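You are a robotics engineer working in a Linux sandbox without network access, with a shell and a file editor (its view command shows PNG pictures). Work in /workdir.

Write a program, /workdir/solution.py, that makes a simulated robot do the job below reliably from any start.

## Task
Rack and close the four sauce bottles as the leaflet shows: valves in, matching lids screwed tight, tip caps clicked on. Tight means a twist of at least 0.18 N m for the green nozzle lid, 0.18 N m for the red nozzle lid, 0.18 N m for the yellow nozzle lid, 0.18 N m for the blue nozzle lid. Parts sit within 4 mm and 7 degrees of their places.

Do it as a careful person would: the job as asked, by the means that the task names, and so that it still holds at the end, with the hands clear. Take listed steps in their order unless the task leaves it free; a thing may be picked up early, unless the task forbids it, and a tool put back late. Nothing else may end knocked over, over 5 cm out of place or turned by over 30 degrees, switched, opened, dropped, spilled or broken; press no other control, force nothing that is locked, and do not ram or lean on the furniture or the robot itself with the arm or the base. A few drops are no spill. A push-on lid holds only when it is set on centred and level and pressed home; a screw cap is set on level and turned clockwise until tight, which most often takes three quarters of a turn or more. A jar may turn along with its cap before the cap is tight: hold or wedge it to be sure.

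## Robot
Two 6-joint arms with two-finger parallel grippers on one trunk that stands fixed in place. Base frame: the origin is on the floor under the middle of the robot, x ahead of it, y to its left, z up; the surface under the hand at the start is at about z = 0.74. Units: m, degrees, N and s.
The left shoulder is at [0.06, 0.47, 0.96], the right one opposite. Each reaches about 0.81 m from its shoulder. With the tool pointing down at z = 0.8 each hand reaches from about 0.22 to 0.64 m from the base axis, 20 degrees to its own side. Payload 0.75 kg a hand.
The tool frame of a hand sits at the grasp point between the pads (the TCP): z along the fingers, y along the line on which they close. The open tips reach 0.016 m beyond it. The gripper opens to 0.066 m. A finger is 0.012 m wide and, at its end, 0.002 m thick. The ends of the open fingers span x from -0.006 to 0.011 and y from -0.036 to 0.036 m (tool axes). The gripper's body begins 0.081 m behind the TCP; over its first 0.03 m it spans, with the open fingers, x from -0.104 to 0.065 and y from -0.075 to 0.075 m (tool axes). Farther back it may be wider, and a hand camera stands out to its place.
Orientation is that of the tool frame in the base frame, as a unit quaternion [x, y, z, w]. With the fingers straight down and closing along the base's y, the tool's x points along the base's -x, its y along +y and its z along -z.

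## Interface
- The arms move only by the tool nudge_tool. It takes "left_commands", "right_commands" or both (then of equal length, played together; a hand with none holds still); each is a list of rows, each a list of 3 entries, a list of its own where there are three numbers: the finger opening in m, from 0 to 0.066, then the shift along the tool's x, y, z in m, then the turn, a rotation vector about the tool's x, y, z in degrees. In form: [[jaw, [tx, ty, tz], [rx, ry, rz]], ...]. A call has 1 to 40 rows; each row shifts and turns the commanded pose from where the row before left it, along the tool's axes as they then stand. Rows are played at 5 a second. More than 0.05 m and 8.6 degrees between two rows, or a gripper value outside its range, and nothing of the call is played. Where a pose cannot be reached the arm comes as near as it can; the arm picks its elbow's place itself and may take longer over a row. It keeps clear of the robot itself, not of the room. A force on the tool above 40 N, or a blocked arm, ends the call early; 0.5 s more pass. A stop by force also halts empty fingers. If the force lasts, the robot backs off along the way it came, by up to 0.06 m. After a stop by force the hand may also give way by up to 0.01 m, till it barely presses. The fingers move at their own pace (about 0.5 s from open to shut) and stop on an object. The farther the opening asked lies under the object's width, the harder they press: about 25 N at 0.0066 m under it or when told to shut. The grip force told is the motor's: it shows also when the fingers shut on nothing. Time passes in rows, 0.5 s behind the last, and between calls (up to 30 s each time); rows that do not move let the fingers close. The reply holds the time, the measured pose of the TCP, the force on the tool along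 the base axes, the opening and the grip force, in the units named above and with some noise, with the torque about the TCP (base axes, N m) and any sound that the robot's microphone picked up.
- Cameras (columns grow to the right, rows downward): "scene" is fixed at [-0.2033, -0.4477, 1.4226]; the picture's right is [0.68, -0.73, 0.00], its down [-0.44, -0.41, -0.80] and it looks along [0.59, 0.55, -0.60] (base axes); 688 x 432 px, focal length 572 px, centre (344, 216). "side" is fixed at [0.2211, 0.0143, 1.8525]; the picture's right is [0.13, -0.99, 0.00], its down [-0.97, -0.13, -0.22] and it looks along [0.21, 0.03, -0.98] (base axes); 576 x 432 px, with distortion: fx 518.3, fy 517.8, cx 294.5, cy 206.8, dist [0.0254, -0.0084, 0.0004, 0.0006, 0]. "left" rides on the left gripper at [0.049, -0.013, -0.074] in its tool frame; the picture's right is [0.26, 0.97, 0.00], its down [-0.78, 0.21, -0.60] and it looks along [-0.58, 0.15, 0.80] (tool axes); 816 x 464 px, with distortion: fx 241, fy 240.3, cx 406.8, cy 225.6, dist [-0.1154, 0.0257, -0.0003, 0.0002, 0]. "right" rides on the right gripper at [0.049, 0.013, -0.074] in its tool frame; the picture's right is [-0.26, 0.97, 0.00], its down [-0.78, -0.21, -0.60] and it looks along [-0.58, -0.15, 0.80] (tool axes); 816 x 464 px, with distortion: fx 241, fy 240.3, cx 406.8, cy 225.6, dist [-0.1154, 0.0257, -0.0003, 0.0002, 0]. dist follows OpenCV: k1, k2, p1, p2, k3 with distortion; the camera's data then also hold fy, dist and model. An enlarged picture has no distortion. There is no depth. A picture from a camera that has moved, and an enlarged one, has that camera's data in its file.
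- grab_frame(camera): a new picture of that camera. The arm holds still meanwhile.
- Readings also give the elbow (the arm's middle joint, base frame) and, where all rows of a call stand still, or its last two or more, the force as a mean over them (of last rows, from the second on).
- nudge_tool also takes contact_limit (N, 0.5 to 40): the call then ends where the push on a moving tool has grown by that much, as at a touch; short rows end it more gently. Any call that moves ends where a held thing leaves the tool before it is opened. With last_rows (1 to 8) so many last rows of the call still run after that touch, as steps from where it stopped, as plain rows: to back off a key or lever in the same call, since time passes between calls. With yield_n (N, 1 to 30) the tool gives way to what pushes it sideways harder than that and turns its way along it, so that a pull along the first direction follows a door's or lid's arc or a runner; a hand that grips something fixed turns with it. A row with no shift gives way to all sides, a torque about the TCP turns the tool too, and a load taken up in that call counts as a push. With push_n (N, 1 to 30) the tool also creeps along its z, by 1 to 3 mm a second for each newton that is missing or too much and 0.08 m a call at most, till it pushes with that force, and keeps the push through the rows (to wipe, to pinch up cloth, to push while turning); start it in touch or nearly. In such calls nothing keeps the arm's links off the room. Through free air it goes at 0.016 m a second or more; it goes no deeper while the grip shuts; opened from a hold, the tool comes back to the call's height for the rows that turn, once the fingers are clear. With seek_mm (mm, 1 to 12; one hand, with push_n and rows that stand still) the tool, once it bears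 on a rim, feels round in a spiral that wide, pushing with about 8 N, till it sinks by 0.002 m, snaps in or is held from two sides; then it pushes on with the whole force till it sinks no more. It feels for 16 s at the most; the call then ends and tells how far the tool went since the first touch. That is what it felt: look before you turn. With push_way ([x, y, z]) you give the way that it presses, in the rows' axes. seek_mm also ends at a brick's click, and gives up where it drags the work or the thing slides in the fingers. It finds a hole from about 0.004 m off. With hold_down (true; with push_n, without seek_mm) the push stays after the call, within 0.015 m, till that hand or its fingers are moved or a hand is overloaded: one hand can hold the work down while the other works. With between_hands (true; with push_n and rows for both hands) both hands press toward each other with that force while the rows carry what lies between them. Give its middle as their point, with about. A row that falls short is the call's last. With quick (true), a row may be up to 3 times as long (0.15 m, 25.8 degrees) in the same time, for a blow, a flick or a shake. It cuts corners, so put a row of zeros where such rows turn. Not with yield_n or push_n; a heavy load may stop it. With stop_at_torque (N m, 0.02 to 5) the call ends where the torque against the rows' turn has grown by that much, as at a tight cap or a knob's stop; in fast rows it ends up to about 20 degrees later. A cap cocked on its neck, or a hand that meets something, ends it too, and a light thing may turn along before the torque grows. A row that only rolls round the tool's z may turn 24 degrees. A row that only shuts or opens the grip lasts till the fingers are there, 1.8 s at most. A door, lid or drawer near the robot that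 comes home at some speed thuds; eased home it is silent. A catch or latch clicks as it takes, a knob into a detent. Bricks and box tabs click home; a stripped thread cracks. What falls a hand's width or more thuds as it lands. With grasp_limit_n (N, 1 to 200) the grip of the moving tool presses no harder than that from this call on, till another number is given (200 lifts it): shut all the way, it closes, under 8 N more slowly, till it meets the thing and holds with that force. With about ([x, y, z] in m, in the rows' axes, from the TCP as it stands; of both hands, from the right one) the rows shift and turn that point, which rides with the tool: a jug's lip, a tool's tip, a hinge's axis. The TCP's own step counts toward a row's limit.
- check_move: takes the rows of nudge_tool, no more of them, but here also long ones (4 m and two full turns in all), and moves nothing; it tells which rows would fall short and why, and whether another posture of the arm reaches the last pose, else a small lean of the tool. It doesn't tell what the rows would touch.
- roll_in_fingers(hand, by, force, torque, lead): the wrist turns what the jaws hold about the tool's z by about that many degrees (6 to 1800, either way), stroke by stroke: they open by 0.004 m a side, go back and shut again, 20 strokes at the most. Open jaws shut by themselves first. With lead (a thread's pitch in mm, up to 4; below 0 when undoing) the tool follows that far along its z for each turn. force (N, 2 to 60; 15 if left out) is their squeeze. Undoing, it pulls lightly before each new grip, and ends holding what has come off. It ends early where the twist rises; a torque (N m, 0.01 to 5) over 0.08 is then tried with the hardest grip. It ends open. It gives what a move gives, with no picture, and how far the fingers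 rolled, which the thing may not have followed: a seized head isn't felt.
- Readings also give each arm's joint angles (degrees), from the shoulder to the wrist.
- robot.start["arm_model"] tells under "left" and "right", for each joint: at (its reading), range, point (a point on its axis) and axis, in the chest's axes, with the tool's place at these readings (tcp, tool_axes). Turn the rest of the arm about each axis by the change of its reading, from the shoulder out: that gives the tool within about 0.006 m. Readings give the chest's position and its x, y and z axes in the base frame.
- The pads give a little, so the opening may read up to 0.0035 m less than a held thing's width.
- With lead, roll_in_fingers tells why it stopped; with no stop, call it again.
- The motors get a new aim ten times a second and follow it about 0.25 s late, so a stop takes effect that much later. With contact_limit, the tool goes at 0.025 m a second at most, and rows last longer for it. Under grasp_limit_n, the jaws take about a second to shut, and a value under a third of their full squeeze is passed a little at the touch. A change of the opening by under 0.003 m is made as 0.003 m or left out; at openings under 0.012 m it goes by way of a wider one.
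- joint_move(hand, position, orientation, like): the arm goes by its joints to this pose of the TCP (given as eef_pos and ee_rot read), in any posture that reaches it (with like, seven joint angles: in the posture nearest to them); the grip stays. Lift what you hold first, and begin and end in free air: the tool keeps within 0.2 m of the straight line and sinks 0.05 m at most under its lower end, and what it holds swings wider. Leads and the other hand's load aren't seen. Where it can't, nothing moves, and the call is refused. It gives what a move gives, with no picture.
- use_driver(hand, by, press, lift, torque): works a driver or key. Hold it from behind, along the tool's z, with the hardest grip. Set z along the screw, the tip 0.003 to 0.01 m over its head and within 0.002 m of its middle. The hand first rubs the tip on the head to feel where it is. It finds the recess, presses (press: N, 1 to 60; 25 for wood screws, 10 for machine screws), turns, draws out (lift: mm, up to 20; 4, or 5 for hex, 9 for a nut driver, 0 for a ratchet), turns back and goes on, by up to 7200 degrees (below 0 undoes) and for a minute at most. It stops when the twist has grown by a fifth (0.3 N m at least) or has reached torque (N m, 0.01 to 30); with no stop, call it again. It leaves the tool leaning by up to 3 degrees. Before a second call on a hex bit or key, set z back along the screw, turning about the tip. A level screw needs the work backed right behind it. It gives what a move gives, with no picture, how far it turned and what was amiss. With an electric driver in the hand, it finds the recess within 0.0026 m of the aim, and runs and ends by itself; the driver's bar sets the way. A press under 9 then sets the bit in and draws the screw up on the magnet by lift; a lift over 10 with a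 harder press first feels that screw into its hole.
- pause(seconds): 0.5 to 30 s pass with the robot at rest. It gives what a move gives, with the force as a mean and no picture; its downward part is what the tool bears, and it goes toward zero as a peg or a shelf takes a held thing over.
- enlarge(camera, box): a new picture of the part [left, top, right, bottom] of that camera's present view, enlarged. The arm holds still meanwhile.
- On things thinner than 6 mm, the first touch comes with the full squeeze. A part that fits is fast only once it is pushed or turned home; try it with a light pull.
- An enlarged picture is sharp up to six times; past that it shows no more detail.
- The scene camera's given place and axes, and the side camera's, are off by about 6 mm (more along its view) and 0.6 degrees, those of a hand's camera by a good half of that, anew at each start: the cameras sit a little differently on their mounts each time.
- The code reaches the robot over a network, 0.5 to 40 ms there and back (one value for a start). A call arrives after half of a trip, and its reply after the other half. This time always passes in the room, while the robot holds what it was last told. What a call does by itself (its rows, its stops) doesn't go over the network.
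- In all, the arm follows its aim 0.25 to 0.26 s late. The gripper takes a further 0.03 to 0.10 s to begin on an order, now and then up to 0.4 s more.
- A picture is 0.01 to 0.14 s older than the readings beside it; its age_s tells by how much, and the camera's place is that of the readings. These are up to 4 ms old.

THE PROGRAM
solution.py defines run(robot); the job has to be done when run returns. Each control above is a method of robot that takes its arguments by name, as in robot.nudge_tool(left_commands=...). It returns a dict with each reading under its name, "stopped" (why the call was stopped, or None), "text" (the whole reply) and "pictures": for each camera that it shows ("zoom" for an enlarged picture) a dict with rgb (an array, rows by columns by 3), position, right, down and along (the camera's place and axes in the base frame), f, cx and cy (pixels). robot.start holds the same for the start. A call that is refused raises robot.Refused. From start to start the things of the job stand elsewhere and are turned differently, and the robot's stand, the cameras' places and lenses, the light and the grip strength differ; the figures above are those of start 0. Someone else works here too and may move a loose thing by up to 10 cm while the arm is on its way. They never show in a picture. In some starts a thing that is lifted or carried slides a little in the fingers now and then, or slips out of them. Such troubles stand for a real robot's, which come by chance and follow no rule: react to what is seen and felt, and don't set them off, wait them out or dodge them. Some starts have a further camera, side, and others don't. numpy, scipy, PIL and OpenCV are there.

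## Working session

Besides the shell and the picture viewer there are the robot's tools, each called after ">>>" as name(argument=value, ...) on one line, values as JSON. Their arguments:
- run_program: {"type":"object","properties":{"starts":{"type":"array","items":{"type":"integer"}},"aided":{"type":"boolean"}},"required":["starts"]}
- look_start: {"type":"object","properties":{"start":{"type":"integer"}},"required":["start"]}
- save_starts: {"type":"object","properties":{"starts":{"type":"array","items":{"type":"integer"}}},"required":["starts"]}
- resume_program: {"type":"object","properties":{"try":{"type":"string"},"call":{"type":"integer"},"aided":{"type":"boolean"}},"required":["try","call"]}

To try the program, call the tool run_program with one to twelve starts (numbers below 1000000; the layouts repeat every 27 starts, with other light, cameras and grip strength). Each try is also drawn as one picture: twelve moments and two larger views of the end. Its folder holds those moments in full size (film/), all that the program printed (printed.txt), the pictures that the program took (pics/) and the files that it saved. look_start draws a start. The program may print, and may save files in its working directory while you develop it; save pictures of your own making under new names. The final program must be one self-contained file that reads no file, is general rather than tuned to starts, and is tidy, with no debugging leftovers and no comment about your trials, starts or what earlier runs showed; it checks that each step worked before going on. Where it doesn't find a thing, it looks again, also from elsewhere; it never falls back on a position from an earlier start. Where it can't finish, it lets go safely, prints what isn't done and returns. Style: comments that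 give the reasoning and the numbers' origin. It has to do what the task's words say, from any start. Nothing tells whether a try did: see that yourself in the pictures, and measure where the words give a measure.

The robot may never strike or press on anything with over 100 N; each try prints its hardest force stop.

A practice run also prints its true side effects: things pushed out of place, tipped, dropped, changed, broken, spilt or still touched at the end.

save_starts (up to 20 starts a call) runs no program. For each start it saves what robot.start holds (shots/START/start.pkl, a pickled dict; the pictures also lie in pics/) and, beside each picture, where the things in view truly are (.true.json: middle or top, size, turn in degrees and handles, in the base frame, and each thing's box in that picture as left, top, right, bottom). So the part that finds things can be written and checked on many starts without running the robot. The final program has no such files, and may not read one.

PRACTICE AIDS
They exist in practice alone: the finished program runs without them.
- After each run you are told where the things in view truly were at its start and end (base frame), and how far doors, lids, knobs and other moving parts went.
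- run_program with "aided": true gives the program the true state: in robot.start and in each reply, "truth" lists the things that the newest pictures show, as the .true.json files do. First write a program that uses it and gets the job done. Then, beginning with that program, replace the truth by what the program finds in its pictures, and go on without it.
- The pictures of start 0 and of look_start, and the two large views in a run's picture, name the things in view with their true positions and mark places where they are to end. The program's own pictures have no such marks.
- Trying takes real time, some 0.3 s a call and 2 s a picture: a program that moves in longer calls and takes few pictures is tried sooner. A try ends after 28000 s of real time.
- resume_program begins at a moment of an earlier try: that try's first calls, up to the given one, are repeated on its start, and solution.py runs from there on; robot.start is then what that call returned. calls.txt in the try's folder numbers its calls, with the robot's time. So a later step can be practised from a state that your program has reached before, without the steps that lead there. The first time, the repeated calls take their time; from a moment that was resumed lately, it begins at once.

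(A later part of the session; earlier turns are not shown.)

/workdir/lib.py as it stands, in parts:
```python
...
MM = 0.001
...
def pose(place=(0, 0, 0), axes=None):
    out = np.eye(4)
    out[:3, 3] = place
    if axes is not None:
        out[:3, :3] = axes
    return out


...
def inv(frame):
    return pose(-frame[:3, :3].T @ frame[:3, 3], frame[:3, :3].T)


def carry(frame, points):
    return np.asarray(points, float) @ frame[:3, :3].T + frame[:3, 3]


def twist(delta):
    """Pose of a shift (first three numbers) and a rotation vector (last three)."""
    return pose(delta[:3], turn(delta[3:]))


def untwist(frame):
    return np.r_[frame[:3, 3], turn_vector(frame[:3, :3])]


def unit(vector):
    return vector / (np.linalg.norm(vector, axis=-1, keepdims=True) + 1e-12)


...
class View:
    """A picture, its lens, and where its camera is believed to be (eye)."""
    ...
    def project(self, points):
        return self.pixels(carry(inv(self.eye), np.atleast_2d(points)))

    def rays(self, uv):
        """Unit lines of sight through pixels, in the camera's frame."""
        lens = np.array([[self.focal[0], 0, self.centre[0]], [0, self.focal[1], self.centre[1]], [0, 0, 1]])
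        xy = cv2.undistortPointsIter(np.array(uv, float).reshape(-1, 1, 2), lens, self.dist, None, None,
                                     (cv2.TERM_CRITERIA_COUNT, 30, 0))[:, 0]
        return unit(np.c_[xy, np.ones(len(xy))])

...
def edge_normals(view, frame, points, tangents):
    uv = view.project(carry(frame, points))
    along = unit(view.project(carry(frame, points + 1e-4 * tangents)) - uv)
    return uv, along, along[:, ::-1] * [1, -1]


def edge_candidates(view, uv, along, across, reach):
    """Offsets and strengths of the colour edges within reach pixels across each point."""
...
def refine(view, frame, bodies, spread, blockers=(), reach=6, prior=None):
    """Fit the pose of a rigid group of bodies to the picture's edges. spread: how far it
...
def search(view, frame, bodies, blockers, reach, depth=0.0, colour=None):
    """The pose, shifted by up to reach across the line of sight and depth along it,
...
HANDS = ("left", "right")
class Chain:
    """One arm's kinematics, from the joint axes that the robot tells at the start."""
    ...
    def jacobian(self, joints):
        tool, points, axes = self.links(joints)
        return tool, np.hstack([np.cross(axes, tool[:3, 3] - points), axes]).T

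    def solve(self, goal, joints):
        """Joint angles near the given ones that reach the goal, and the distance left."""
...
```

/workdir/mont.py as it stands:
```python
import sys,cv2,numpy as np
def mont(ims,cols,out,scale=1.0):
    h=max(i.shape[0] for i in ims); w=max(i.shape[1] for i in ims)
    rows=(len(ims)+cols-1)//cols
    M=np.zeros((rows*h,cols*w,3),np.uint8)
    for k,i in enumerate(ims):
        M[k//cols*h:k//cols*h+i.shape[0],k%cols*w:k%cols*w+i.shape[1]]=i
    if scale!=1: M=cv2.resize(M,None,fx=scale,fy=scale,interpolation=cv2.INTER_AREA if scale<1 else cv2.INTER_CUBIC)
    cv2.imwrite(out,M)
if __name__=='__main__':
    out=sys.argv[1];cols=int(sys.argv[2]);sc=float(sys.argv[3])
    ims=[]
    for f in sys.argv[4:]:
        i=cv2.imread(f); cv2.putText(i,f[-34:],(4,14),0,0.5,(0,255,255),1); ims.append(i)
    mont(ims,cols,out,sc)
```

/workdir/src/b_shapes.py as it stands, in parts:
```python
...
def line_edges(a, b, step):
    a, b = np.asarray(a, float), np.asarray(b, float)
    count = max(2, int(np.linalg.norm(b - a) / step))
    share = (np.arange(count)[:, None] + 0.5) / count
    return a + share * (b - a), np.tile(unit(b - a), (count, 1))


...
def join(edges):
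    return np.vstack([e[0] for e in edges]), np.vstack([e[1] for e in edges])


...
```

```bash
cd /workdir; cat > t7.py <<'EOF'
from dev import *
from scipy.optimize import least_squares
D=pickle.load(open('/tmp/D.pkl','rb'))
# told mount from joint readings at the start
Ms={h:[] for h in HANDS}; W=[]
for s in range(27):
    st=pickle.load(open(f'shots/{s}/start.pkl','rb'))
    for h in HANDS:
        v=View(st['pictures'][h]); ch=Chain(st['arm_model'][h],np.array(st['chest position']))
        Ms[h].append(inv(ch.tool)@v.told); W.append(((s,h),v,st[h+'_width']))
M={h:pose(np.mean([m[:3,3] for m in Ms[h]],0),Rotation.from_matrix([m[:3,:3] for m in Ms[h]]).mean().as_matrix()) for h in HANDS}
for h in HANDS: print(M[h],np.std([untwist(inv(M[h])@m) for m in Ms[h]],0))
def lines(p,sg,jaw):
    xf,xn,t,xf2,xn2,yi,yo,xo,xo2,zt=p; z2=-0.015
    f=lambda x,y,z:np.array([x,sg*(jaw/2+y),z])
    return [(f(xf,0,zt),f(xn,0,zt)),(f(xf,0,zt),f(xf2,yi,z2)),(f(xo,t,zt),f(xo2,yo,z2))]
p=np.array([-0.005,0.005,0.002,-0.016,0.012,0.004,0.016,0.005,0.016,0.016])
R=[d for d in D if d[0]==(0,'right')]
obs=[(0,-1,0,(210,172)),(0,-1,0,(232,210)),(0,-1,1,(232,210)),(0,-1,1,(184,458)),(0,-1,2,(200,173)),(0,-1,2,(0,282)),
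(0,1,0,(556,84)),(0,1,0,(560,133)),(0,1,1,(560,133)),(0,1,1,(745,458)),(0,1,2,(570,81)),(0,1,2,(815,107)),
(1,-1,0,(274,156)),(1,-1,0,(292,196)),(1,-1,1,(292,196)),(1,-1,1,(256,458)),(1,-1,2,(268,156)),(1,-1,2,(0,303)),(1,1,2,(490,100)),(1,1,2,(784,155)),
(2,-1,1,(350,183)),(2,-1,1,(336,458)),(2,-1,2,(326,141)),(2,-1,2,(60,312)),(2,1,2,(424,116)),(2,1,2,(690,166))]
def ld(v,a,b,uv):
    A,B=v.project([a,b]); n=unit((B-A)[::-1]*[1,-1]); return (np.array(uv)-A)@n
def res(x):
    o=[]
    for i,sg,k,uv in obs:
        v=R[i][1]; v.eye=M['right']@twist(x[:6]); o.append(ld(v,*lines(x[6:],sg,R[i][2])[k],uv))
    return np.r_[o,x[:3]*100,x[3:6]*200,(x[6:]-p)*[1000,300,1000,1,1,1,1,300,1,3000]]
r=least_squares(res,np.r_[np.zeros(6),p]); print((r.x*1000).round(1),r.fun.round(1))
pickle.dump((M,W,r.x),open('/tmp/F.pkl','wb'))
ims=[]
for i in range(4):
    v=R[i][1]; v.eye=M['right']@twist(r.x[:6]); im=cv2.convertScaleAbs(v.rgb[:,:,::-1],alpha=1.8)
    for sg in(1,-1):
        for a,b in lines(r.x[6:],sg,R[i][2]):
            for u in v.project(line_edges(a,b,0.001)[0]): cv2.circle(im,tuple(int(k) for k in u),1,(0,255,255),-1)
    ims.append(im)
cv2.imwrite('v/f.png',np.vstack([np.hstack(ims[:2]),np.hstack(ims[2:])]))
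EOF
python3 t7.py
```

```text
[[ 0.256  -0.7758 -0.5767  0.0486]
 [ 0.9667  0.2053  0.1529 -0.0128]
 [-0.0002 -0.5966  0.8025 -0.0743]
 [ 0.      0.      0.      1.    ]] [0.0004 0.0004 0.0003 0.0009 0.0008 0.0007]
[[-0.256  -0.7758 -0.5767  0.0485]
 [ 0.9667 -0.2055 -0.1526  0.0128]
 [-0.0001 -0.5965  0.8026 -0.0735]
 [ 0.      0.      0.      1.    ]] [0.0004 0.0004 0.0006 0.0009 0.0009 0.0007]
[ -0.1   4.2  -4.8   6.7  36.6  -1.8  -5.    5.    2.1 -18.8  12.    4.9  20.7   4.8   9.7  16. ] [  1.5  -0.9   0.5   0.8   1.4   0.3   2.1   2.   -0.5   3.8   3.2  -0.1   1.6   0.5  -1.   -1.6   1.6  -7.6   0.4 -11.   -1.1   6.2  -0.3   1.9  -0.9   6.6  -0.    0.4
  -0.5   1.3   7.3  -0.4   0.   -0.    0.1  -0.    0.    0.    0.   -0.1  -0.    0. ]
```

View /workdir/v/f.png

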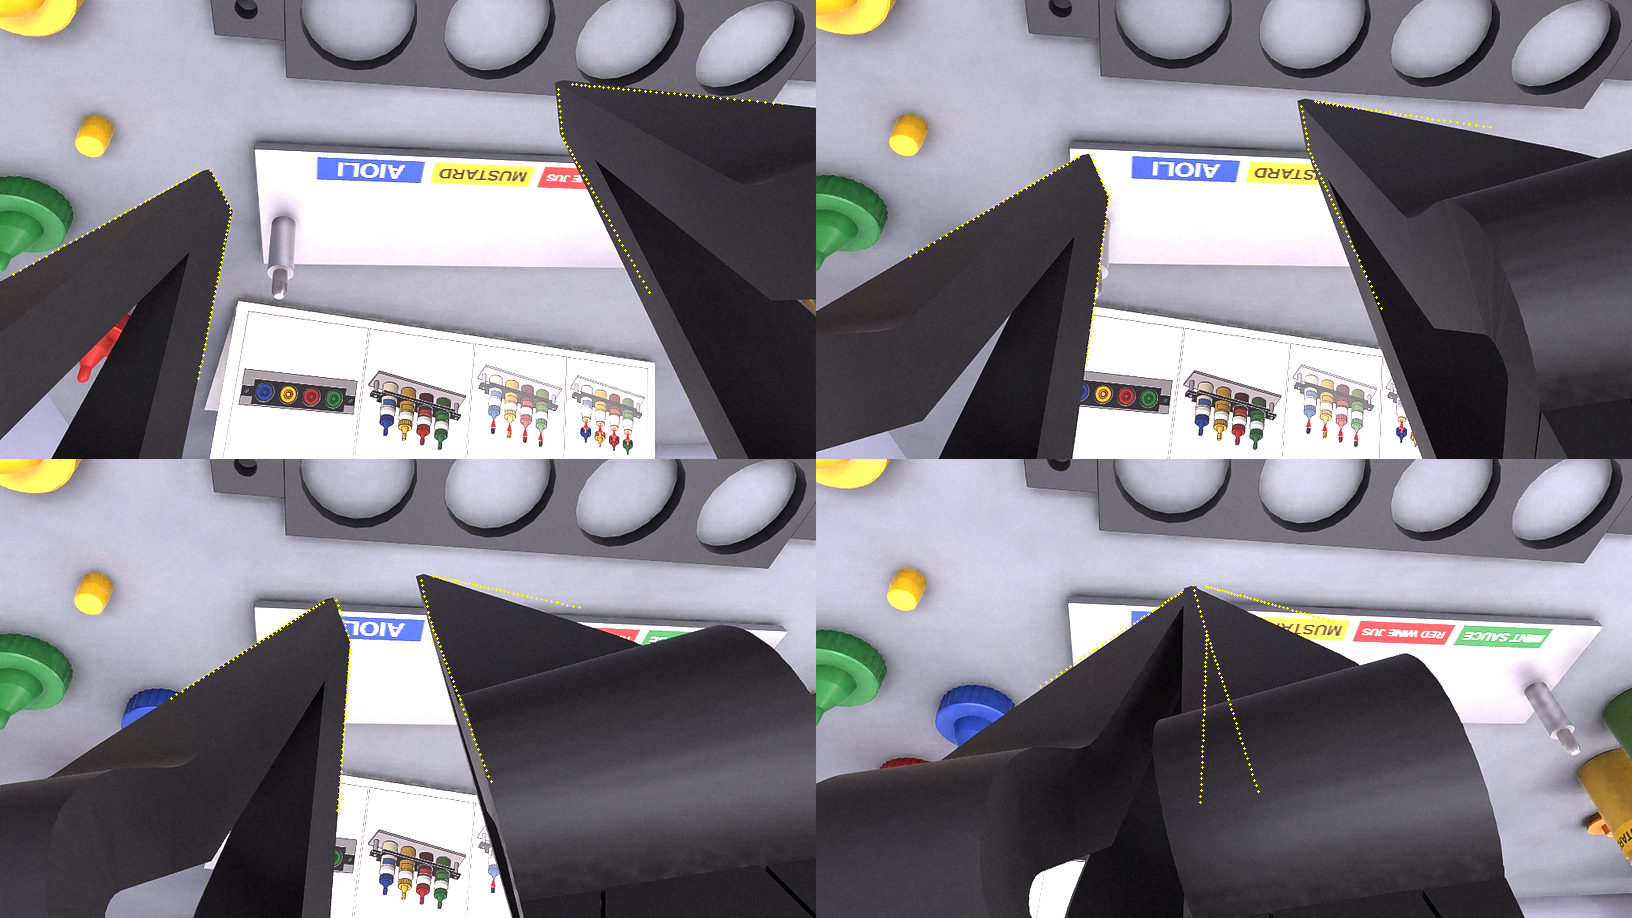

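```bash
cd /workdir; cat > t8.py <<'EOF'
from dev import *
from scipy.optimize import least_squares
from scipy.sparse import lil_matrix
D=pickle.load(open('/tmp/D.pkl','rb')); M,W,_=pickle.load(open('/tmp/F.pkl','rb'))
M['right']=np.diag([1,-1,1,1])@M['left']@np.diag([-1,1,1,1]); 
for h in HANDS: M[h][:3,3]=[0.0486,0.0128*(1 if h=='right' else -1),-0.0740]
z2=-0.012
def lines(P,h,side,jaw):
    # side 0: finger on the far side from the camera, 1: on the camera's side
    sg=(1 if h=='right' else -1)*(1 if side else -1)
    xf,xn,xf2,yi,xo,xo2,yo=P[7*side:7*side+7]; t=0.002; zt=0.016
    f=lambda x,y,z:np.array([x,sg*(jaw/2+y),z])
    return [(f(xf,0,zt),f(xn,0,zt)),(f(xf,0,zt),f(xf2,yi,z2)),(f(xo,t,zt),f(xo2,yo,z2))]
P0=np.tile([-0.005,0.005,-0.016,0.004,0.005,0.012,0.016],2)
R=[d for d in D if d[0]==(0,'right')]
obs=[(0,0,0,(210,172)),(0,0,0,(232,210)),(0,0,1,(232,210)),(0,0,1,(184,458)),(0,0,2,(200,173)),(0,0,2,(0,282)),
(0,1,0,(556,84)),(0,1,0,(560,133)),(0,1,1,(560,133)),(0,1,1,(745,458)),(0,1,2,(570,81)),(0,1,2,(815,107)),
(1,0,0,(274,156)),(1,0,0,(292,196)),(1,0,1,(292,196)),(1,0,1,(256,458)),(1,0,2,(268,156)),(1,0,2,(0,303)),(1,1,2,(490,100)),(1,1,2,(784,155)),(1,1,1,(493,150)),(1,1,1,(606,458)),
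(2,0,1,(350,183)),(2,0,1,(336,458)),(2,0,2,(326,141)),(2,0,2,(60,312)),(2,1,2,(424,116)),(2,1,2,(690,166))]
def ld(v,a,b,uv):
    A,B=v.project([a,b]); n=unit((B-A)[::-1]*[1,-1]); return (np.array(uv)-A)@n
def res(x):
    o=[]
    for i,sd,k,uv in obs:
        v=R[i][1]; v.eye=M['right']@twist(x[:6]); o.append(ld(v,*lines(x[6:],'right',sd,R[i][2])[k],uv))
    return np.r_[o,x[:3]*100,x[3:6]*200,(x[6:]-P0)*np.tile([1000,300,1,1,300,1,1],2)]
r=least_squares(res,np.r_[np.zeros(6),P0]); print((r.x*1000).round(1),r.fun.round(1))
P=r.x[6:]
pickle.dump((M,P,r.x[:6]),open('/tmp/F2.pkl','wb'))
ims=[]
L=[d for d in D if d[0]==(0,'left')]
for i,(v,h,jaw) in enumerate([(R[0][1],'right',.066),(R[1][1],'right',.04),(L[0][1],'left',.066),(L[1][1],'left',.04)]):
    v.eye=M[h]@twist(r.x[:6]*(h=='right')); im=cv2.convertScaleAbs(v.rgb[:,:,::-1],alpha=1.8)
    for sd in(0,1):
        for a,b in lines(P,h,sd,jaw):
            for u in v.project(line_edges(a,b,0.001)[0]): cv2.circle(im,tuple(int(k) for k in u),1,(0,255,255),-1)
    ims.append(im)
cv2.imwrite('v/f.png',np.vstack([np.hstack(ims[:2]),np.hstack(ims[2:])]))
EOF
python3 t8.py
```

```text
[  4.4   3.4  -4.3   0.1  -2.1   7.3  -4.7   5.  -13.9   2.1   4.7  12.3   9.   -5.2   5.   -8.    1.6   4.8   2.5  32.2] [ 0.8 -0.4 -0.3  1.6 -1.3  3.5 -0.5  1.3 -0.7 -0.   0.2  5.1 -0.4 -0.  -0.3 -3.   0.4 -4.  -0.9 -7.6  1.4  0.   0.7  1.4 -0.   1.4 -0.6  3.8  0.4  0.3 -0.4  0.  -0.4
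  1.5  0.3  0.   0.  -0.  -0.1  0.  -0.  -0.2 -0.   0.  -0.  -0.1 -0.   0. ]
```

View /workdir/v/f.png

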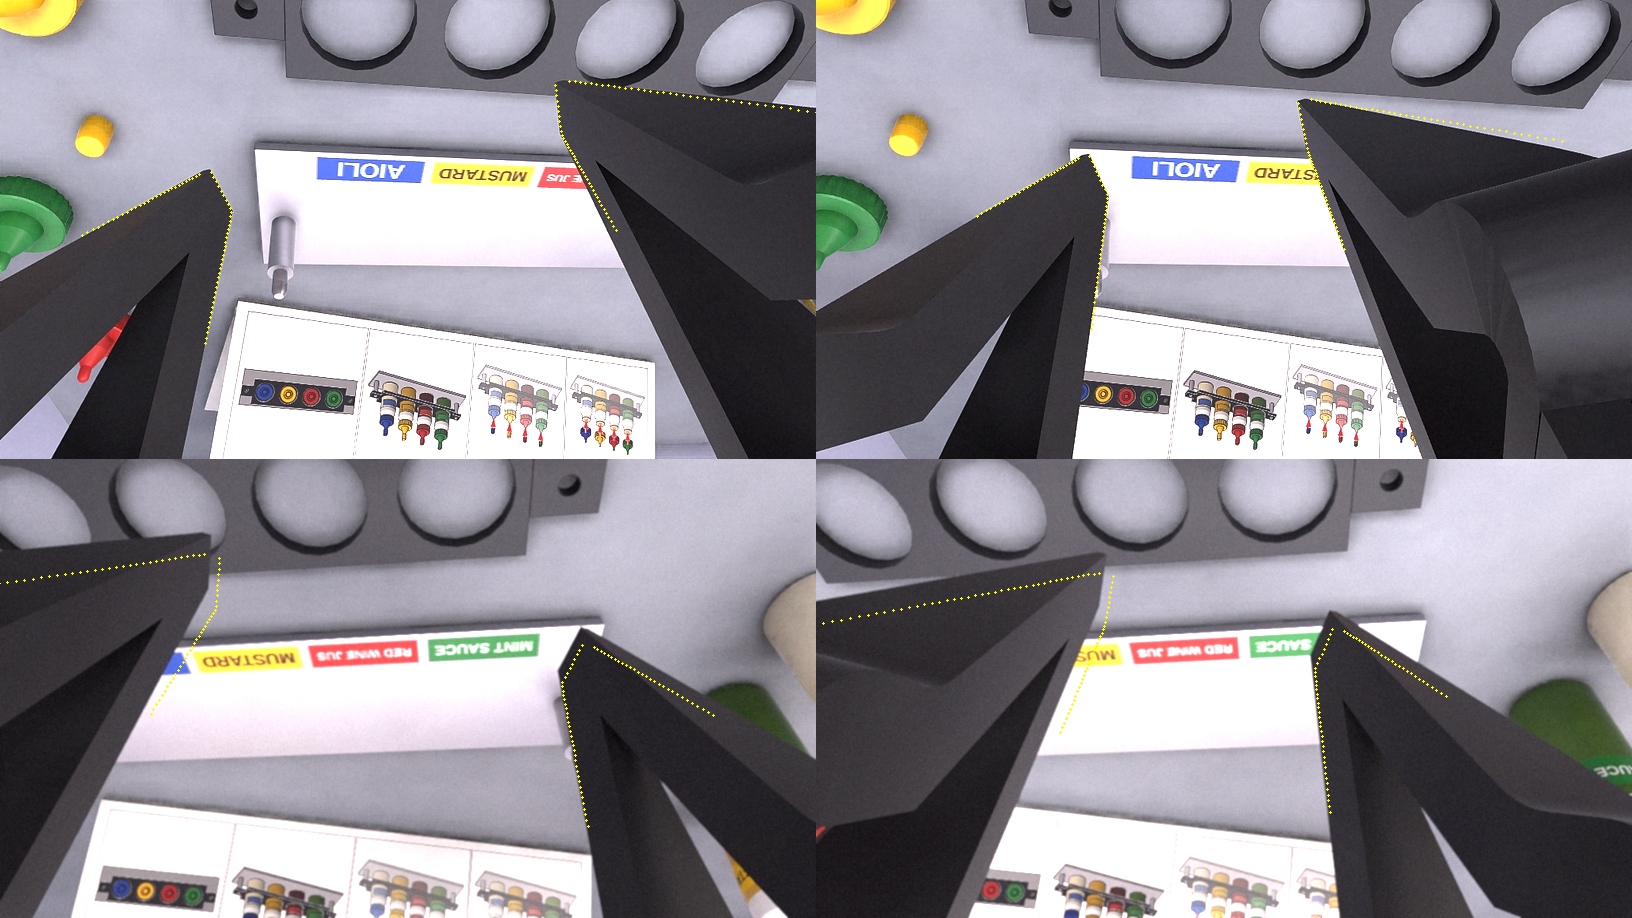

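```bash
cd /workdir; cat > t9.py <<'EOF'
from dev import *
from scipy.optimize import least_squares
from scipy.sparse import lil_matrix
D=pickle.load(open('/tmp/D.pkl','rb')); _,W,_=pickle.load(open('/tmp/F.pkl','rb')); M,P,_=pickle.load(open('/tmp/F2.pkl','rb'))
z2=-0.010
# params: xf,xn,xf2,yi (shared inner face), then outer line for far (xo,xo2,yo) and near
def lines(P,h,side,jaw):
    sg=(1 if h=='right' else -1)*(1 if side else -1)
    xf,xn,xf2,yi=P[:4]; xo,xo2,yo=P[4+3*side:7+3*side]; t=0.002; zt=0.016
    f=lambda x,y,z:np.array([x,sg*(jaw/2+y),z])
    return [(f(xf,0,zt),f(xn,0,zt)),(f(xf,0,zt),f(xf2,yi,z2)),(f(xo,t,zt),f(xo2,yo,z2))]
P0=np.array([-4.7,5,-13.5,2.1,4.7,12,9,4.8,2.5,28])*MM
class Wire:
    def __init__(s,L): s.L=L
    def edges(s,eye,step): return join([line_edges(a,b,step) for a,b in s.L])
    def hides(s,*a): return np.zeros(len(a[1]),bool)
V=[d for d in D if d[2]>0.06]+W
keys=sorted({d[0] for d in V}); mount={}
for key,v,jaw in V:
    if key in mount: continue
    h=key[1]; v.eye=M[h]; B=[(Wire(lines(P0,h,0,jaw)+lines(P0,h,1,jaw)),np.eye(4))]
    f=search(v,np.eye(4),B,(),0.008,0.014); fit=refine(v,f,B,[.004,.004,.004,.01,.01,.01],reach=6); fit=refine(v,fit.frame,B,[.004,.004,.004,.01,.01,.01],reach=3,prior=f)
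    mount[key]=untwist(inv(M[h])@inv(fit.frame)@M[h])
V+= [d for d in D if 0.01<d[2]<0.06]
P=P0.copy()
for it,reach in enumerate((8,4,2,2)):
    O=[]
    for key,v,jaw in V:
        h=key[1]; v.eye=M[h]@twist(mount[key])
        for sd in (0,1):
            for k,(a,b) in enumerate(lines(P,h,sd,jaw)):
                if jaw<0.06 and sd==1 and (k>0 or jaw<0.03): continue
                if jaw<0.03 and k==2: continue
                pts,tan=line_edges(a+0.12*(b-a),b-0.12*(b-a),np.linalg.norm(b-a)/(5 if k==0 else 9))
                uv,al,ac=edge_normals(v,np.eye(4),pts,tan); wh,st=edge_candidates(v,uv,al,ac,max(2,int(reach*v.focal[0]/560)))
                j=st.argmax(1); i=np.arange(len(j)); ok=st[i,j]>0.3
                O.append((key,v,jaw,sd,k,(uv+wh[i,j][:,None]*ac)[ok]))
    idx={k:10+6*i for i,k in enumerate(keys)}
    def res(x):
        o=[]
        for key,v,jaw,sd,k,uv in O:
            v.eye=M[key[1]]@twist(x[idx[key]:idx[key]+6]); a,b=carry(inv(v.eye),np.array(lines(x[:10],key[1],sd,jaw)[k]))
            o.append((RAY[id(uv)]@unit(np.cross(a,b)))*v.focal[0]*2 if len(uv) else [])
        return np.r_[np.concatenate(o),(x[10:].reshape(-1,6)/[.002,.002,.005,.006,.006,.006]).ravel(),(x[:10]-P0)*100]
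    RAY={id(o[5]):o[1].rays(o[5]) if len(o[5]) else None for o in O}
    x0=np.r_[P,np.ravel([mount[k] for k in keys])]; n=len(res(x0)); S=lil_matrix((n,len(x0))); r=0
    for o in O: S[r:r+len(o[5]),:10]=1; S[r:r+len(o[5]),idx[o[0]]:idx[o[0]]+6]=1; r+=len(o[5])
    for i in range(len(x0)-10): S[r+i,10+i]=1
    for i in range(10): S[n-10+i,i]=1
    R=least_squares(res,x0,jac_sparsity=S,loss='soft_l1',x_scale=1e-3,max_nfev=25); P=R.x[:10]; mount={k:R.x[idx[k]:idx[k]+6] for k in keys}
    m=np.array(list(mount.values()))
    print(it,(P*1000).round(2),'rms px',(np.median(abs(R.fun[:r]))*1.48/2).round(2),'mean',(m.mean(0)*1000).round(1),'sd',(m.std(0)*1000).round(1))
for k in keys:
    if k[0] in(0,8,16): print(k,(mount[k][:3]*1000).round(1),np.degrees(mount[k][3:]).round(2))
print(np.abs(m).max(0))
pickle.dump((M,P,mount),open('fingers.pkl','wb'))
EOF
time python3 t9.py; python3 t4.py | grep -E '^[0-9]|^   2'
```

```text
0 [ -1.25   5.   -11.27   2.89   8.39  13.92  12.56   8.57  14.78  10.59] rms px 0.15 mean [ 0.1 -0.2  1.1 -1.  -1.8 -1.6] sd [ 2.1  2.   3.8  7.4 11.5  4.9]
1 [ -1.33   5.   -11.61   3.05   8.33  13.93  12.28   8.6   16.96   4.25] rms px 0.18 mean [ 0.2 -0.2  0.9 -0.7 -2.4  0.1] sd [ 1.6  1.6  2.8  6.6 12.   2.5]
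2 [ -1.12   5.   -12.36   3.43   8.43  13.29  15.24   8.78  16.88   5.21] rms px 0.11 mean [ 0.2 -0.2  1.1 -0.3 -1.2  0.2] sd [1.6 1.5 2.8 4.2 7.9 2.4]
3 [ -1.1    5.   -11.34   3.     8.52  13.67  13.97   8.83  17.51   3.18] rms px 0.12 mean [ 0.1 -0.2  1.2 -0.3 -1.3  0.4] sd [1.7 1.5 3.  4.1 8.4 3.4]
(0, 'left') [ 1.  -0.7  1.7] [-0.03  0.06 -0.01]
(0, 'right') [ 8.3 -3.3  0.8] [-1.63 -3.55 -0.16]
(8, 'left') [-0.5 -0.2  7.2] [ 0.01 -0.03  0.05]
(8, 'right') [ 0.8 -2.2  3.2] [ 0.12  0.08 -0.03]
(16, 'left') [ 3.1 -1.9  9.4] [ 0.01 -0.14 -0.3 ]
(16, 'right') [-3.9 -1.  -2.2] [ 0.04 -0.09 -0.  ]
[0.0083 0.0045 0.0094 0.0285 0.0619 0.0177]
0 left 20 fk err [0.0005 0.0005 0.0005 0.0022 0.0014 0.0022] mount var [0.0006 0.0008 0.0007 0.0025 0.0023 0.0029]
   2 rms [0.62 0.7  0.54 0.14 0.08 0.08] dq [-0.59  0.61  0.17  1.27  2.55 -0.76] mount [ 1.4 -0.1 -0.6] [-0.29  0.17  0.08] C [-0.    0.03 -0.11 -0.15 -0.5  -0.02] [12.6 -0.8  0.6 -0.3 -0.4 -0.3]
0 right 27 fk err [0.0005 0.0006 0.0006 0.0026 0.0025 0.0022] mount var [0.0005 0.0009 0.0007 0.0052 0.0048 0.0042]
   2 rms [0.79 1.79 1.27 0.45 0.18 0.23] dq [-0.48  2.91 -0.82  1.55 -3.95 -2.96] mount [ 4.5  3.2 -6.1] [-0.21  0.01 -0.1 ] C [ 0.   -0.27  0.33  0.68 -1.45  0.01] [-5.9  5.1  7.8  0.5 -0.4 -0.2]
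8 left 18 fk err [0.0004 0.0007 0.0006 0.0021 0.0022 0.0024] mount var [0.0007 0.0005 0.0011 0.0022 0.0021 0.0013]
   2 rms [0.94 0.42 0.33 0.07 0.06 0.08] dq [-0.09 -0.98 -0.03  0.84  0.07 -4.28] mount [-1.1 -0.3  6.8] [-0.06  0.01  0.08] C [ 0.   -0.    0.05  0.06  0.39  0.06] [-11.3   4.2   0.4   0.2   0.9   0.3]
8 right 18 fk err [0.0007 0.0007 0.0007 0.0027 0.0024 0.0028] mount var [0.0012 0.0006 0.0006 0.0016 0.0031 0.0014]
   2 rms [0.36 0.67 0.48 0.14 0.06 0.12] dq [ 0.92 -0.4   0.64 -3.34  0.57 -0.44] mount [ 0.5 -3.9  4.8] [ 0.01 -0.02 -0.05] C [ 0.    0.02 -0.    0.34  0.47  0.06] [ 0.7  1.5  3.6 -0.2  0.2  0.1]
16 left 18 fk err [0.0008 0.0005 0.0006 0.0021 0.002  0.0019] mount var [0.0004 0.0011 0.0007 0.0029 0.0023 0.0013]
   2 rms [0.48 0.31 0.28 0.1  0.08 0.07] dq [-1.29  0.42  1.03  4.2  -0.13  2.39] mount [ 2.3 -2.4 11.1] [ 0.17  0.07 -0.01] C [ 0.    0.   -0.34  0.34  1.41 -0.  ] [ 1.3 -2.7  4.7 -0.4 -0.1 -0. ]
16 right 18 fk err [0.0005 0.0007 0.0005 0.0019 0.0026 0.0025] mount var [0.0006 0.001  0.0005 0.003  0.0019 0.0016]
   2 rms [0.39 0.74 0.28 0.11 0.07 0.06] dq [ 0.71  0.84 -0.22 -2.25  0.47  1.7 ] mount [ -4.   -0.8 -10.1] [-0.33  0.29  0.31] C [ 0.   -0.03 -0.12  0.79  0.95 -0.03] [-4.9  0.5  5.5 -0.1  0.3 -0.1]
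real	0m34.672s
user	0m38.978s
sys	0m1.816s
```

```bash
cd /workdir; cat > t10.py <<'EOF'
from dev import *
for run in ('006_start0','006_start8','006_start16','004_start0'):
  L=pickle.load(open(f'runs/{run}/log.pkl','rb')); s=int(run.split('start')[1]); st=pickle.load(open(f'shots/{s}/start.pkl','rb'))
  for h in HANDS:
    ch=Chain(st['arm_model'][h],np.array([0,0,0.96])); E=[];T=[];Q=[]
    for e in L:
        if e['name']!='nudge_tool' or h+'_commands' not in e['args']: continue
        S=e['state']; q0=np.radians(S[h+'_joint angles'])[ch.real]
        q,_=ch.solve(pose(S[h+'_eef_pos'],Rotation.from_quat(S[h+'_ee_rot']).as_matrix()),q0)
        c,m=ch.solve(pose(*e['cmd'][h]),q)
        if abs(c-q).max()>0.04: continue
        J=ch.jacobian(q)[1]; E.append(c-q); T.append(-J.T@np.r_[S[h+'_contact_force'],S[h+'_moment']]); Q.append(q)
    if len(E)<8: continue
    E=np.array(E);T=np.array(T)
    o=[]
    for j in range(6):
        A=np.c_[E[:,j],np.ones(len(E))]; k=np.linalg.lstsq(A,T[:,j],rcond=None)[0]; o.append((k[0],k[1],np.std(T[:,j]-A@k),T[:,j].min(),T[:,j].max()))
    print(run,h,len(E)); print(np.array(o).T.round(2))
EOF
python3 t10.py; cat exp/e2.py | head -30; cat t5.py
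```

```text
006_start0 left 20
[[ -3.55  -3.87 192.88  -3.21 -79.71  -0.02]
 [  0.05  -0.75   1.12  -0.01   0.09  -0.01]
 [  0.46   0.69   1.33   0.19   1.88   0.04]
 [ -0.7   -2.69  -3.67  -0.39  -3.13  -0.07]
 [  0.9    0.42   2.82   0.55   2.69   0.11]]
006_start8 left 20
[[  4.59 -15.62 147.12   3.52  67.07   1.19]
 [ -0.12  -0.79  -0.62   0.05  -0.69   0.  ]
 [  0.37   0.59   2.19   0.17   1.92   0.04]
 [ -0.84  -2.18  -4.18  -0.33  -3.52  -0.09]
 [  0.5    0.14   3.38   0.34   2.33   0.09]]
006_start8 right 20
[[  1.42  -7.52 165.24  -0.96  75.51  -2.43]
 [  0.06  -0.67  -0.29   0.02  -0.86   0.01]
 [  0.7    0.62   1.92   0.23   1.7    0.04]
 [ -1.66  -2.37  -4.38  -0.42  -3.39  -0.06]
 [  1.67   0.29   3.16   0.46   2.08   0.08]]
006_start16 left 20
[[  0.12 -19.85 202.38   9.61  10.02  -1.12]
 [  0.09  -0.8    1.36   0.19  -0.59   0.01]
 [  0.53   0.88   2.05   0.2    2.3    0.04]
 [ -0.99  -2.38  -4.27  -0.41  -3.37  -0.09]
 [  1.15   1.44   3.99   0.45   3.48   0.08]]
006_start16 right 20
[[ 20.08   4.8  166.34   4.19 112.26  -2.55]
 [  0.16  -0.8   -0.61  -0.01  -0.43  -0.  ]
 [  0.78   0.77   1.9    0.17   1.9    0.05]
 [ -1.33  -2.18  -4.04  -0.3   -3.24  -0.1 ]
 [  1.4    1.52   2.87   0.4    2.56   0.08]]
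004_start0 right 64
[[  79.45   30.92  284.12    1.06 -235.61   -6.04]
 [   0.01   -0.17    0.87    0.      0.55   -0.03]
 [   0.26    0.88    0.59    0.06    0.79    0.06]
 [  -0.75   -2.28   -3.44   -0.13   -1.66   -0.09]
 [   0.71    2.02    3.07    0.14    1.66    0.11]]
def run(robot):
    x=X(robot)
    x.go('left',[0.25,0.55,1.12],tool_R(0,0)); x.go('right',[0.25,-0.55,1.12],tool_R(0,0))
    x.call('grab_frame',camera='scene'); x.call('grab_frame',camera='side')
    for cam in ('scene','side'):
        zoom(x,cam,[0.47,0.02,0.75],0.17)
        for y in (0.15,0.02,-0.12): zoom(x,cam,[0.48,y,0.76],0.1)
    h='right'
    # gripper outline, seen by the scene camera along tool x and y
    cp=robot.start['pictures']['scene']['position']; p=np.array([0.40,-0.10,0.95]); d=p+[0,0,0.08]-cp; a=np.degrees(np.arctan2(d[1],d[0])); el=np.degrees(np.arcsin(-d[2]/np.linalg.norm(d)))
    x.go(h,p,tool_R(a,-el)); zoom(x,'scene',p-0.08*x.read(h)[1][:,2],0.12)
    x.go(h,p,tool_R(a,-el)@Rot.from_euler('z',90,degrees=True).as_matrix()); zoom(x,'scene',p-0.08*x.read(h)[1][:,2],0.12)
    x.go(h,p,tool_R(a,-el),jaw=0.016); zoom(x,'scene',p-0.03*x.read(h)[1][:,2],0.05)
    x.call('grab_frame',camera=h)
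    x.go(h,p,tool_R(a,0),jaw=0.066)
    for P,rad,dz,back in (([0.338,-0.148,0.751],0.03,0.035,0.0),([0.348,-0.292,0.75],0.02,0.035,0.0),([0.409,-0.238,0.767],0.04,0.05,0.0),([0.53,-0.14,0.78],0.045,0.05,0.02)):
        P=np.array(P); az=az_of(h,P); u=np.array([np.cos(np.radians(az)),np.sin(np.radians(az)),0])
        for tilt,e in ((10,0.05),(35,0.0)):
            q=P+[0,0,dz+e]-back*u
            x.go(h,q+[0,0,0.05],tool_R(az,tilt)); x.go(h,q); x.call('grab_frame',camera=h); zoom(x,h,P,rad)
        x.go(h,q+[0,0,0.06])
    x.go('right',[0.25,-0.55,1.12],tool_R(0,0))
    h='left'; P=np.array([0.341,0.347,0.807])
    for az,tilt,q in ((-25,20,[0.33,0.35,0.93]),(-25,35,[0.32,0.355,0.92])):
        x.go(h,q,tool_R(az,tilt)); x.call('grab_frame',camera=h); zoom(x,h,P+[0,0,0.05],0.04)
    x.go(h,[0.32,0.355,1.0])
    x.save()
from dev import *
for run,s in(('004_start0',0),('006_start8',8),('006_start16',16)):
  st=pickle.load(open(f'shots/{s}/start.pkl','rb')); log=pickle.load(open(f'runs/{run}/log.pkl','rb'))
  for h in HANDS:
    ch=Chain(st['arm_model'][h],np.array([0,0,0.96])); prev=None; E=[]
    for l in log:
        if l['name']!='nudge_tool' or h+'_commands' not in l['args']: continue
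        S=l['state']; q0=np.radians(S[h+'_joint angles'])[ch.real]
        qc,m=ch.solve(pose(*l['cmd'][h]),q0); q=ch.solve(pose(S[h+'_eef_pos'],Rotation.from_quat(S[h+'_ee_rot']).as_matrix()),q0)[0]
        if prev is not None: E.append(np.degrees(np.r_[qc-q,q-prev]))
        prev=q
    if len(E)<5: continue
    E=np.array(E)
    if s==0:
        for e in E[::3]: print(e[:6].round(2),e[6:].round(2))
    else:
        print(s,h)
        for j in range(6):
            a=E[E[:,6+j]>1,j];b=E[E[:,6+j]<-1,j]; print('  ',j,'up',np.median(a).round(2),a.std().round(2),'down',np.median(b).round(2),b.std().round(2))
```

```bash
cd /workdir; cat > t11.py <<'EOF'
from dev import *
for s in (0,8):
  L=pickle.load(open(f'runs/007_start{s}/log.pkl','rb'))
  for e in L[2:22]:
    S=e['state']; h='left'
    if e['pics']:
        c=list(e['pics'].values())[0]; print('   ',e['name'],np.array(c['position']).round(5),np.array(c['along']).round(5),np.array(c['right']).round(5),c.get('age_s'))
    else: print(e['name'],S['clock'],S[h+'_eef_pos'],S[h+'_ee_rot'],S[h+'_joint angles'],S[h+'_width'])
print(L[6]['text']); print(L[5]['text']);print(L[4]['text'][:700])
EOF
python3 t11.py; cat runs/007_start0/calls.txt | head -12
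```

```text
nudge_tool 5.0 [0.3553, 0.1032, 0.9522] [0.169, 0.982, -0.017, 0.081] [53.3, 18.7, 0.0, 86.0, -5.3, 67.4, 35.3] 0.066
nudge_tool 5.8 [0.3558, 0.1027, 0.9523] [0.169, 0.982, -0.017, 0.081] [53.3, 18.8, 0.0, 85.8, -5.3, 67.4, 35.3] 0.066
pause 6.8 [0.3558, 0.1023, 0.9525] [0.169, 0.982, -0.017, 0.082] [53.3, 18.8, 0.0, 85.8, -5.3, 67.4, 35.3] 0.066
    grab_frame [0.2947 0.1109 1.0179] [ 0.7103 -0.0945 -0.6975] [ 0.0858  0.9951 -0.0474] 0.036
    enlarge [0.2947 0.1109 1.0179] [ 0.7103 -0.0945 -0.6975] [ 0.0858  0.9951 -0.0474] 0.042
nudge_tool 8.2 [0.3569, 0.1012, 0.9528] [0.173, 0.981, -0.02, 0.084] [53.3, 18.8, 0.0, 85.8, -5.4, 67.0, 35.0] 0.04
pause 9.3 [0.357, 0.1012, 0.9528] [0.173, 0.981, -0.02, 0.084] [53.3, 18.8, 0.0, 85.8, -5.4, 67.0, 35.0] 0.04
    grab_frame [0.2953 0.1101 1.0177] [ 0.7131 -0.1021 -0.6936] [ 0.0918  0.9945 -0.0521] 0.042
    enlarge [0.2953 0.1101 1.0177] [ 0.7132 -0.1021 -0.6936] [ 0.0918  0.9945 -0.0521] 0.016
nudge_tool 10.3 [0.357, 0.1011, 0.9528] [0.173, 0.981, -0.02, 0.084] [53.3, 18.8, 0.0, 85.8, -5.4, 67.0, 35.0] 0.0161
pause 11.3 [0.357, 0.1011, 0.9528] [0.173, 0.981, -0.02, 0.084] [53.3, 18.8, 0.0, 85.7, -5.4, 67.0, 35.0] 0.0161
    grab_frame [0.2953 0.1101 1.0177] [ 0.7132 -0.1021 -0.6935] [ 0.0918  0.9945 -0.0521] 0.017
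    enlarge [0.2953 0.1101 1.0177] [ 0.7132 -0.1021 -0.6935] [ 0.0918  0.9945 -0.0521] 0.024
nudge_tool 12.3 [0.3571, 0.1011, 0.9528] [0.173, 0.981, -0.02, 0.084] [53.3, 18.8, 0.0, 85.7, -5.4, 67.0, 35.0] 0.0
pause 13.4 [0.3571, 0.101, 0.9528] [0.173, 0.981, -0.02, 0.084] [53.3, 18.8, 0.0, 85.7, -5.4, 67.0, 35.0] 0.0
    grab_frame [0.2954 0.11   1.0177] [ 0.7133 -0.1021 -0.6934] [ 0.0918  0.9945 -0.0521] 0.036
    enlarge [0.2954 0.11   1.0177] [ 0.7133 -0.1021 -0.6934] [ 0.0918  0.9945 -0.0521] 0.042
nudge_tool 15.2 [0.3313, 0.2477, 0.9993] [0.002, 1.0, -0.002, -0.002] [39.1, -0.4, 0.0, 102.2, 0.4, 78.3, 38.9] 0.0658
nudge_tool 16.9 [0.3303, 0.248, 0.999] [0.002, 1.0, -0.002, -0.004] [39.1, -0.5, 0.0, 102.4, 0.5, 78.4, 38.8] 0.0658
nudge_tool 17.7 [0.3302, 0.248, 0.999] [0.002, 1.0, -0.002, -0.004] [39.1, -0.5, 0.0, 102.4, 0.5, 78.4, 38.8] 0.0658
nudge_tool 4.4 [0.3579, 0.1047, 0.9513] [0.169, 0.982, -0.014, 0.082] [53.0, 18.9, 0.0, 85.8, -5.6, 67.4, 35.3] 0.066
nudge_tool 5.1 [0.3591, 0.1034, 0.9508] [0.17, 0.982, -0.015, 0.083] [53.0, 19.1, 0.0, 85.7, -5.6, 67.3, 35.2] 0.066
pause 6.1 [0.3592, 0.1032, 0.9509] [0.17, 0.982, -0.015, 0.083] [53.0, 19.1, 0.0, 85.6, -5.6, 67.3, 35.2] 0.066
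    grab_frame [0.2977 0.1112 1.0163] [ 0.7145 -0.0936 -0.6933] [ 0.0874  0.9952 -0.0444] 0.049
    enlarge [0.2977 0.1112 1.0163] [ 0.7145 -0.0936 -0.6933] [ 0.0874  0.9952 -0.0444] 0.045
nudge_tool 7.1 [0.3597, 0.102, 0.9513] [0.172, 0.981, -0.018, 0.086] [53.0, 19.1, 0.0, 85.6, -5.7, 66.8, 35.0] 0.0401
pause 8.1 [0.3597, 0.1019, 0.9513] [0.172, 0.981, -0.018, 0.086] [53.0, 19.1, 0.0, 85.6, -5.7, 66.8, 35.0] 0.0401
    grab_frame [0.2985 0.1105 1.0161] [ 0.7175 -0.1001 -0.6894] [ 0.0911  0.9946 -0.0496] 0.055
    enlarge [0.2985 0.1105 1.0161] [ 0.7175 -0.1001 -0.6894] [ 0.0911  0.9946 -0.0496] 0.041
nudge_tool 9.0 [0.3607, 0.1026, 0.9514] [0.171, 0.981, -0.015, 0.088] [53.0, 19.1, 0.0, 85.6, -6.0, 66.9, 35.1] 0.0161
pause 10.1 [0.3607, 0.1026, 0.9514] [0.172, 0.981, -0.015, 0.088] [53.0, 19.1, 0.0, 85.6, -6.0, 66.9, 35.1] 0.0161
    grab_frame [0.2989 0.1109 1.0159] [ 0.7207 -0.0975 -0.6863] [ 0.0918  0.9948 -0.045 ] 0.051
    enlarge [0.2989 0.1109 1.0159] [ 0.7207 -0.0975 -0.6863] [ 0.0918  0.9948 -0.045 ] 0.037
nudge_tool 11.0 [0.3598, 0.1033, 0.9512] [0.171, 0.981, -0.015, 0.084] [53.0, 19.1, 0.0, 85.5, -5.8, 67.2, 35.1] 0.0
pause 12.0 [0.3598, 0.1032, 0.9512] [0.171, 0.981, -0.015, 0.085] [53.0, 19.1, 0.0, 85.5, -5.8, 67.2, 35.1] 0.0
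    grab_frame [0.2982 0.1111 1.0161] [ 0.7165 -0.0947 -0.6911] [ 0.0899  0.995  -0.0432] 0.057
    enlarge [0.2982 0.1111 1.0161] [ 0.7165 -0.0947 -0.6911] [ 0.0899  0.995  -0.0432] 0.053
nudge_tool 13.8 [0.3319, 0.2483, 0.9956] [0.003, 1.0, -0.001, 0.0] [39.1, -0.3, 0.0, 102.8, 0.2, 77.5, 38.7] 0.0655
nudge_tool 15.5 [0.3311, 0.2489, 0.9955] [0.003, 1.0, -0.001, -0.001] [39.1, -0.4, 0.0, 103.0, 0.2, 77.5, 38.7] 0.0655
nudge_tool 16.2 [0.331, 0.2489, 0.9955] [0.003, 1.0, -0.001, -0.002] [39.1, -0.4, 0.0, 103.0, 0.2, 77.5, 38.7] 0.0655
2.35 times; it has an f, cx and cy of its own
taken
clock: 6.1
left_eef_pos: [0.3592, 0.1032, 0.9509]
left_ee_rot: [0.17, 0.982, -0.015, 0.083]
left_contact_force: [-5.2, 8.4, 0.1]
left_mean force: [-5.39, 7.39, -0.56]
left_moment: [0.12, 0.18, 0.03]
left_width: 0.066
left_gripper_force: 0.0
left_joint angles: [53.0, 19.1, 0.0, 85.6, -5.6, 67.3, 35.2]
left_elbow: [0.153, 0.3471, 1.224]
right_eef_pos: [0.3294, -0.2481, 0.9975]
right_ee_rot: [-0.001, 1.0, -0.003, -0.004]
right_contact_force: [6.9, 5.6, 2.0]
right_mean force: [7.17, 6.07, 1.55]
right_moment: [-0.06, 0.21, -0.02]
right_width: 0.066
right_gripper_force: 0.0
right_joint angles: [39.4, -0.3, 0.0, 102.5, 0.1, 78.5, 39.2]
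right_elbow: [0.105, -0.433, 1.2599]
chest position: [0.0001, -
1 2.0 s nudge_tool
2 3.3 s nudge_tool
3 5.0 s nudge_tool
4 5.8 s nudge_tool
5 6.8 s pause
6 6.8 s grab_frame
7 6.9 s enlarge
8 8.2 s nudge_tool
9 9.3 s pause
10 9.3 s grab_frame
11 9.3 s enlarge
12 10.3 s nudge_tool
```

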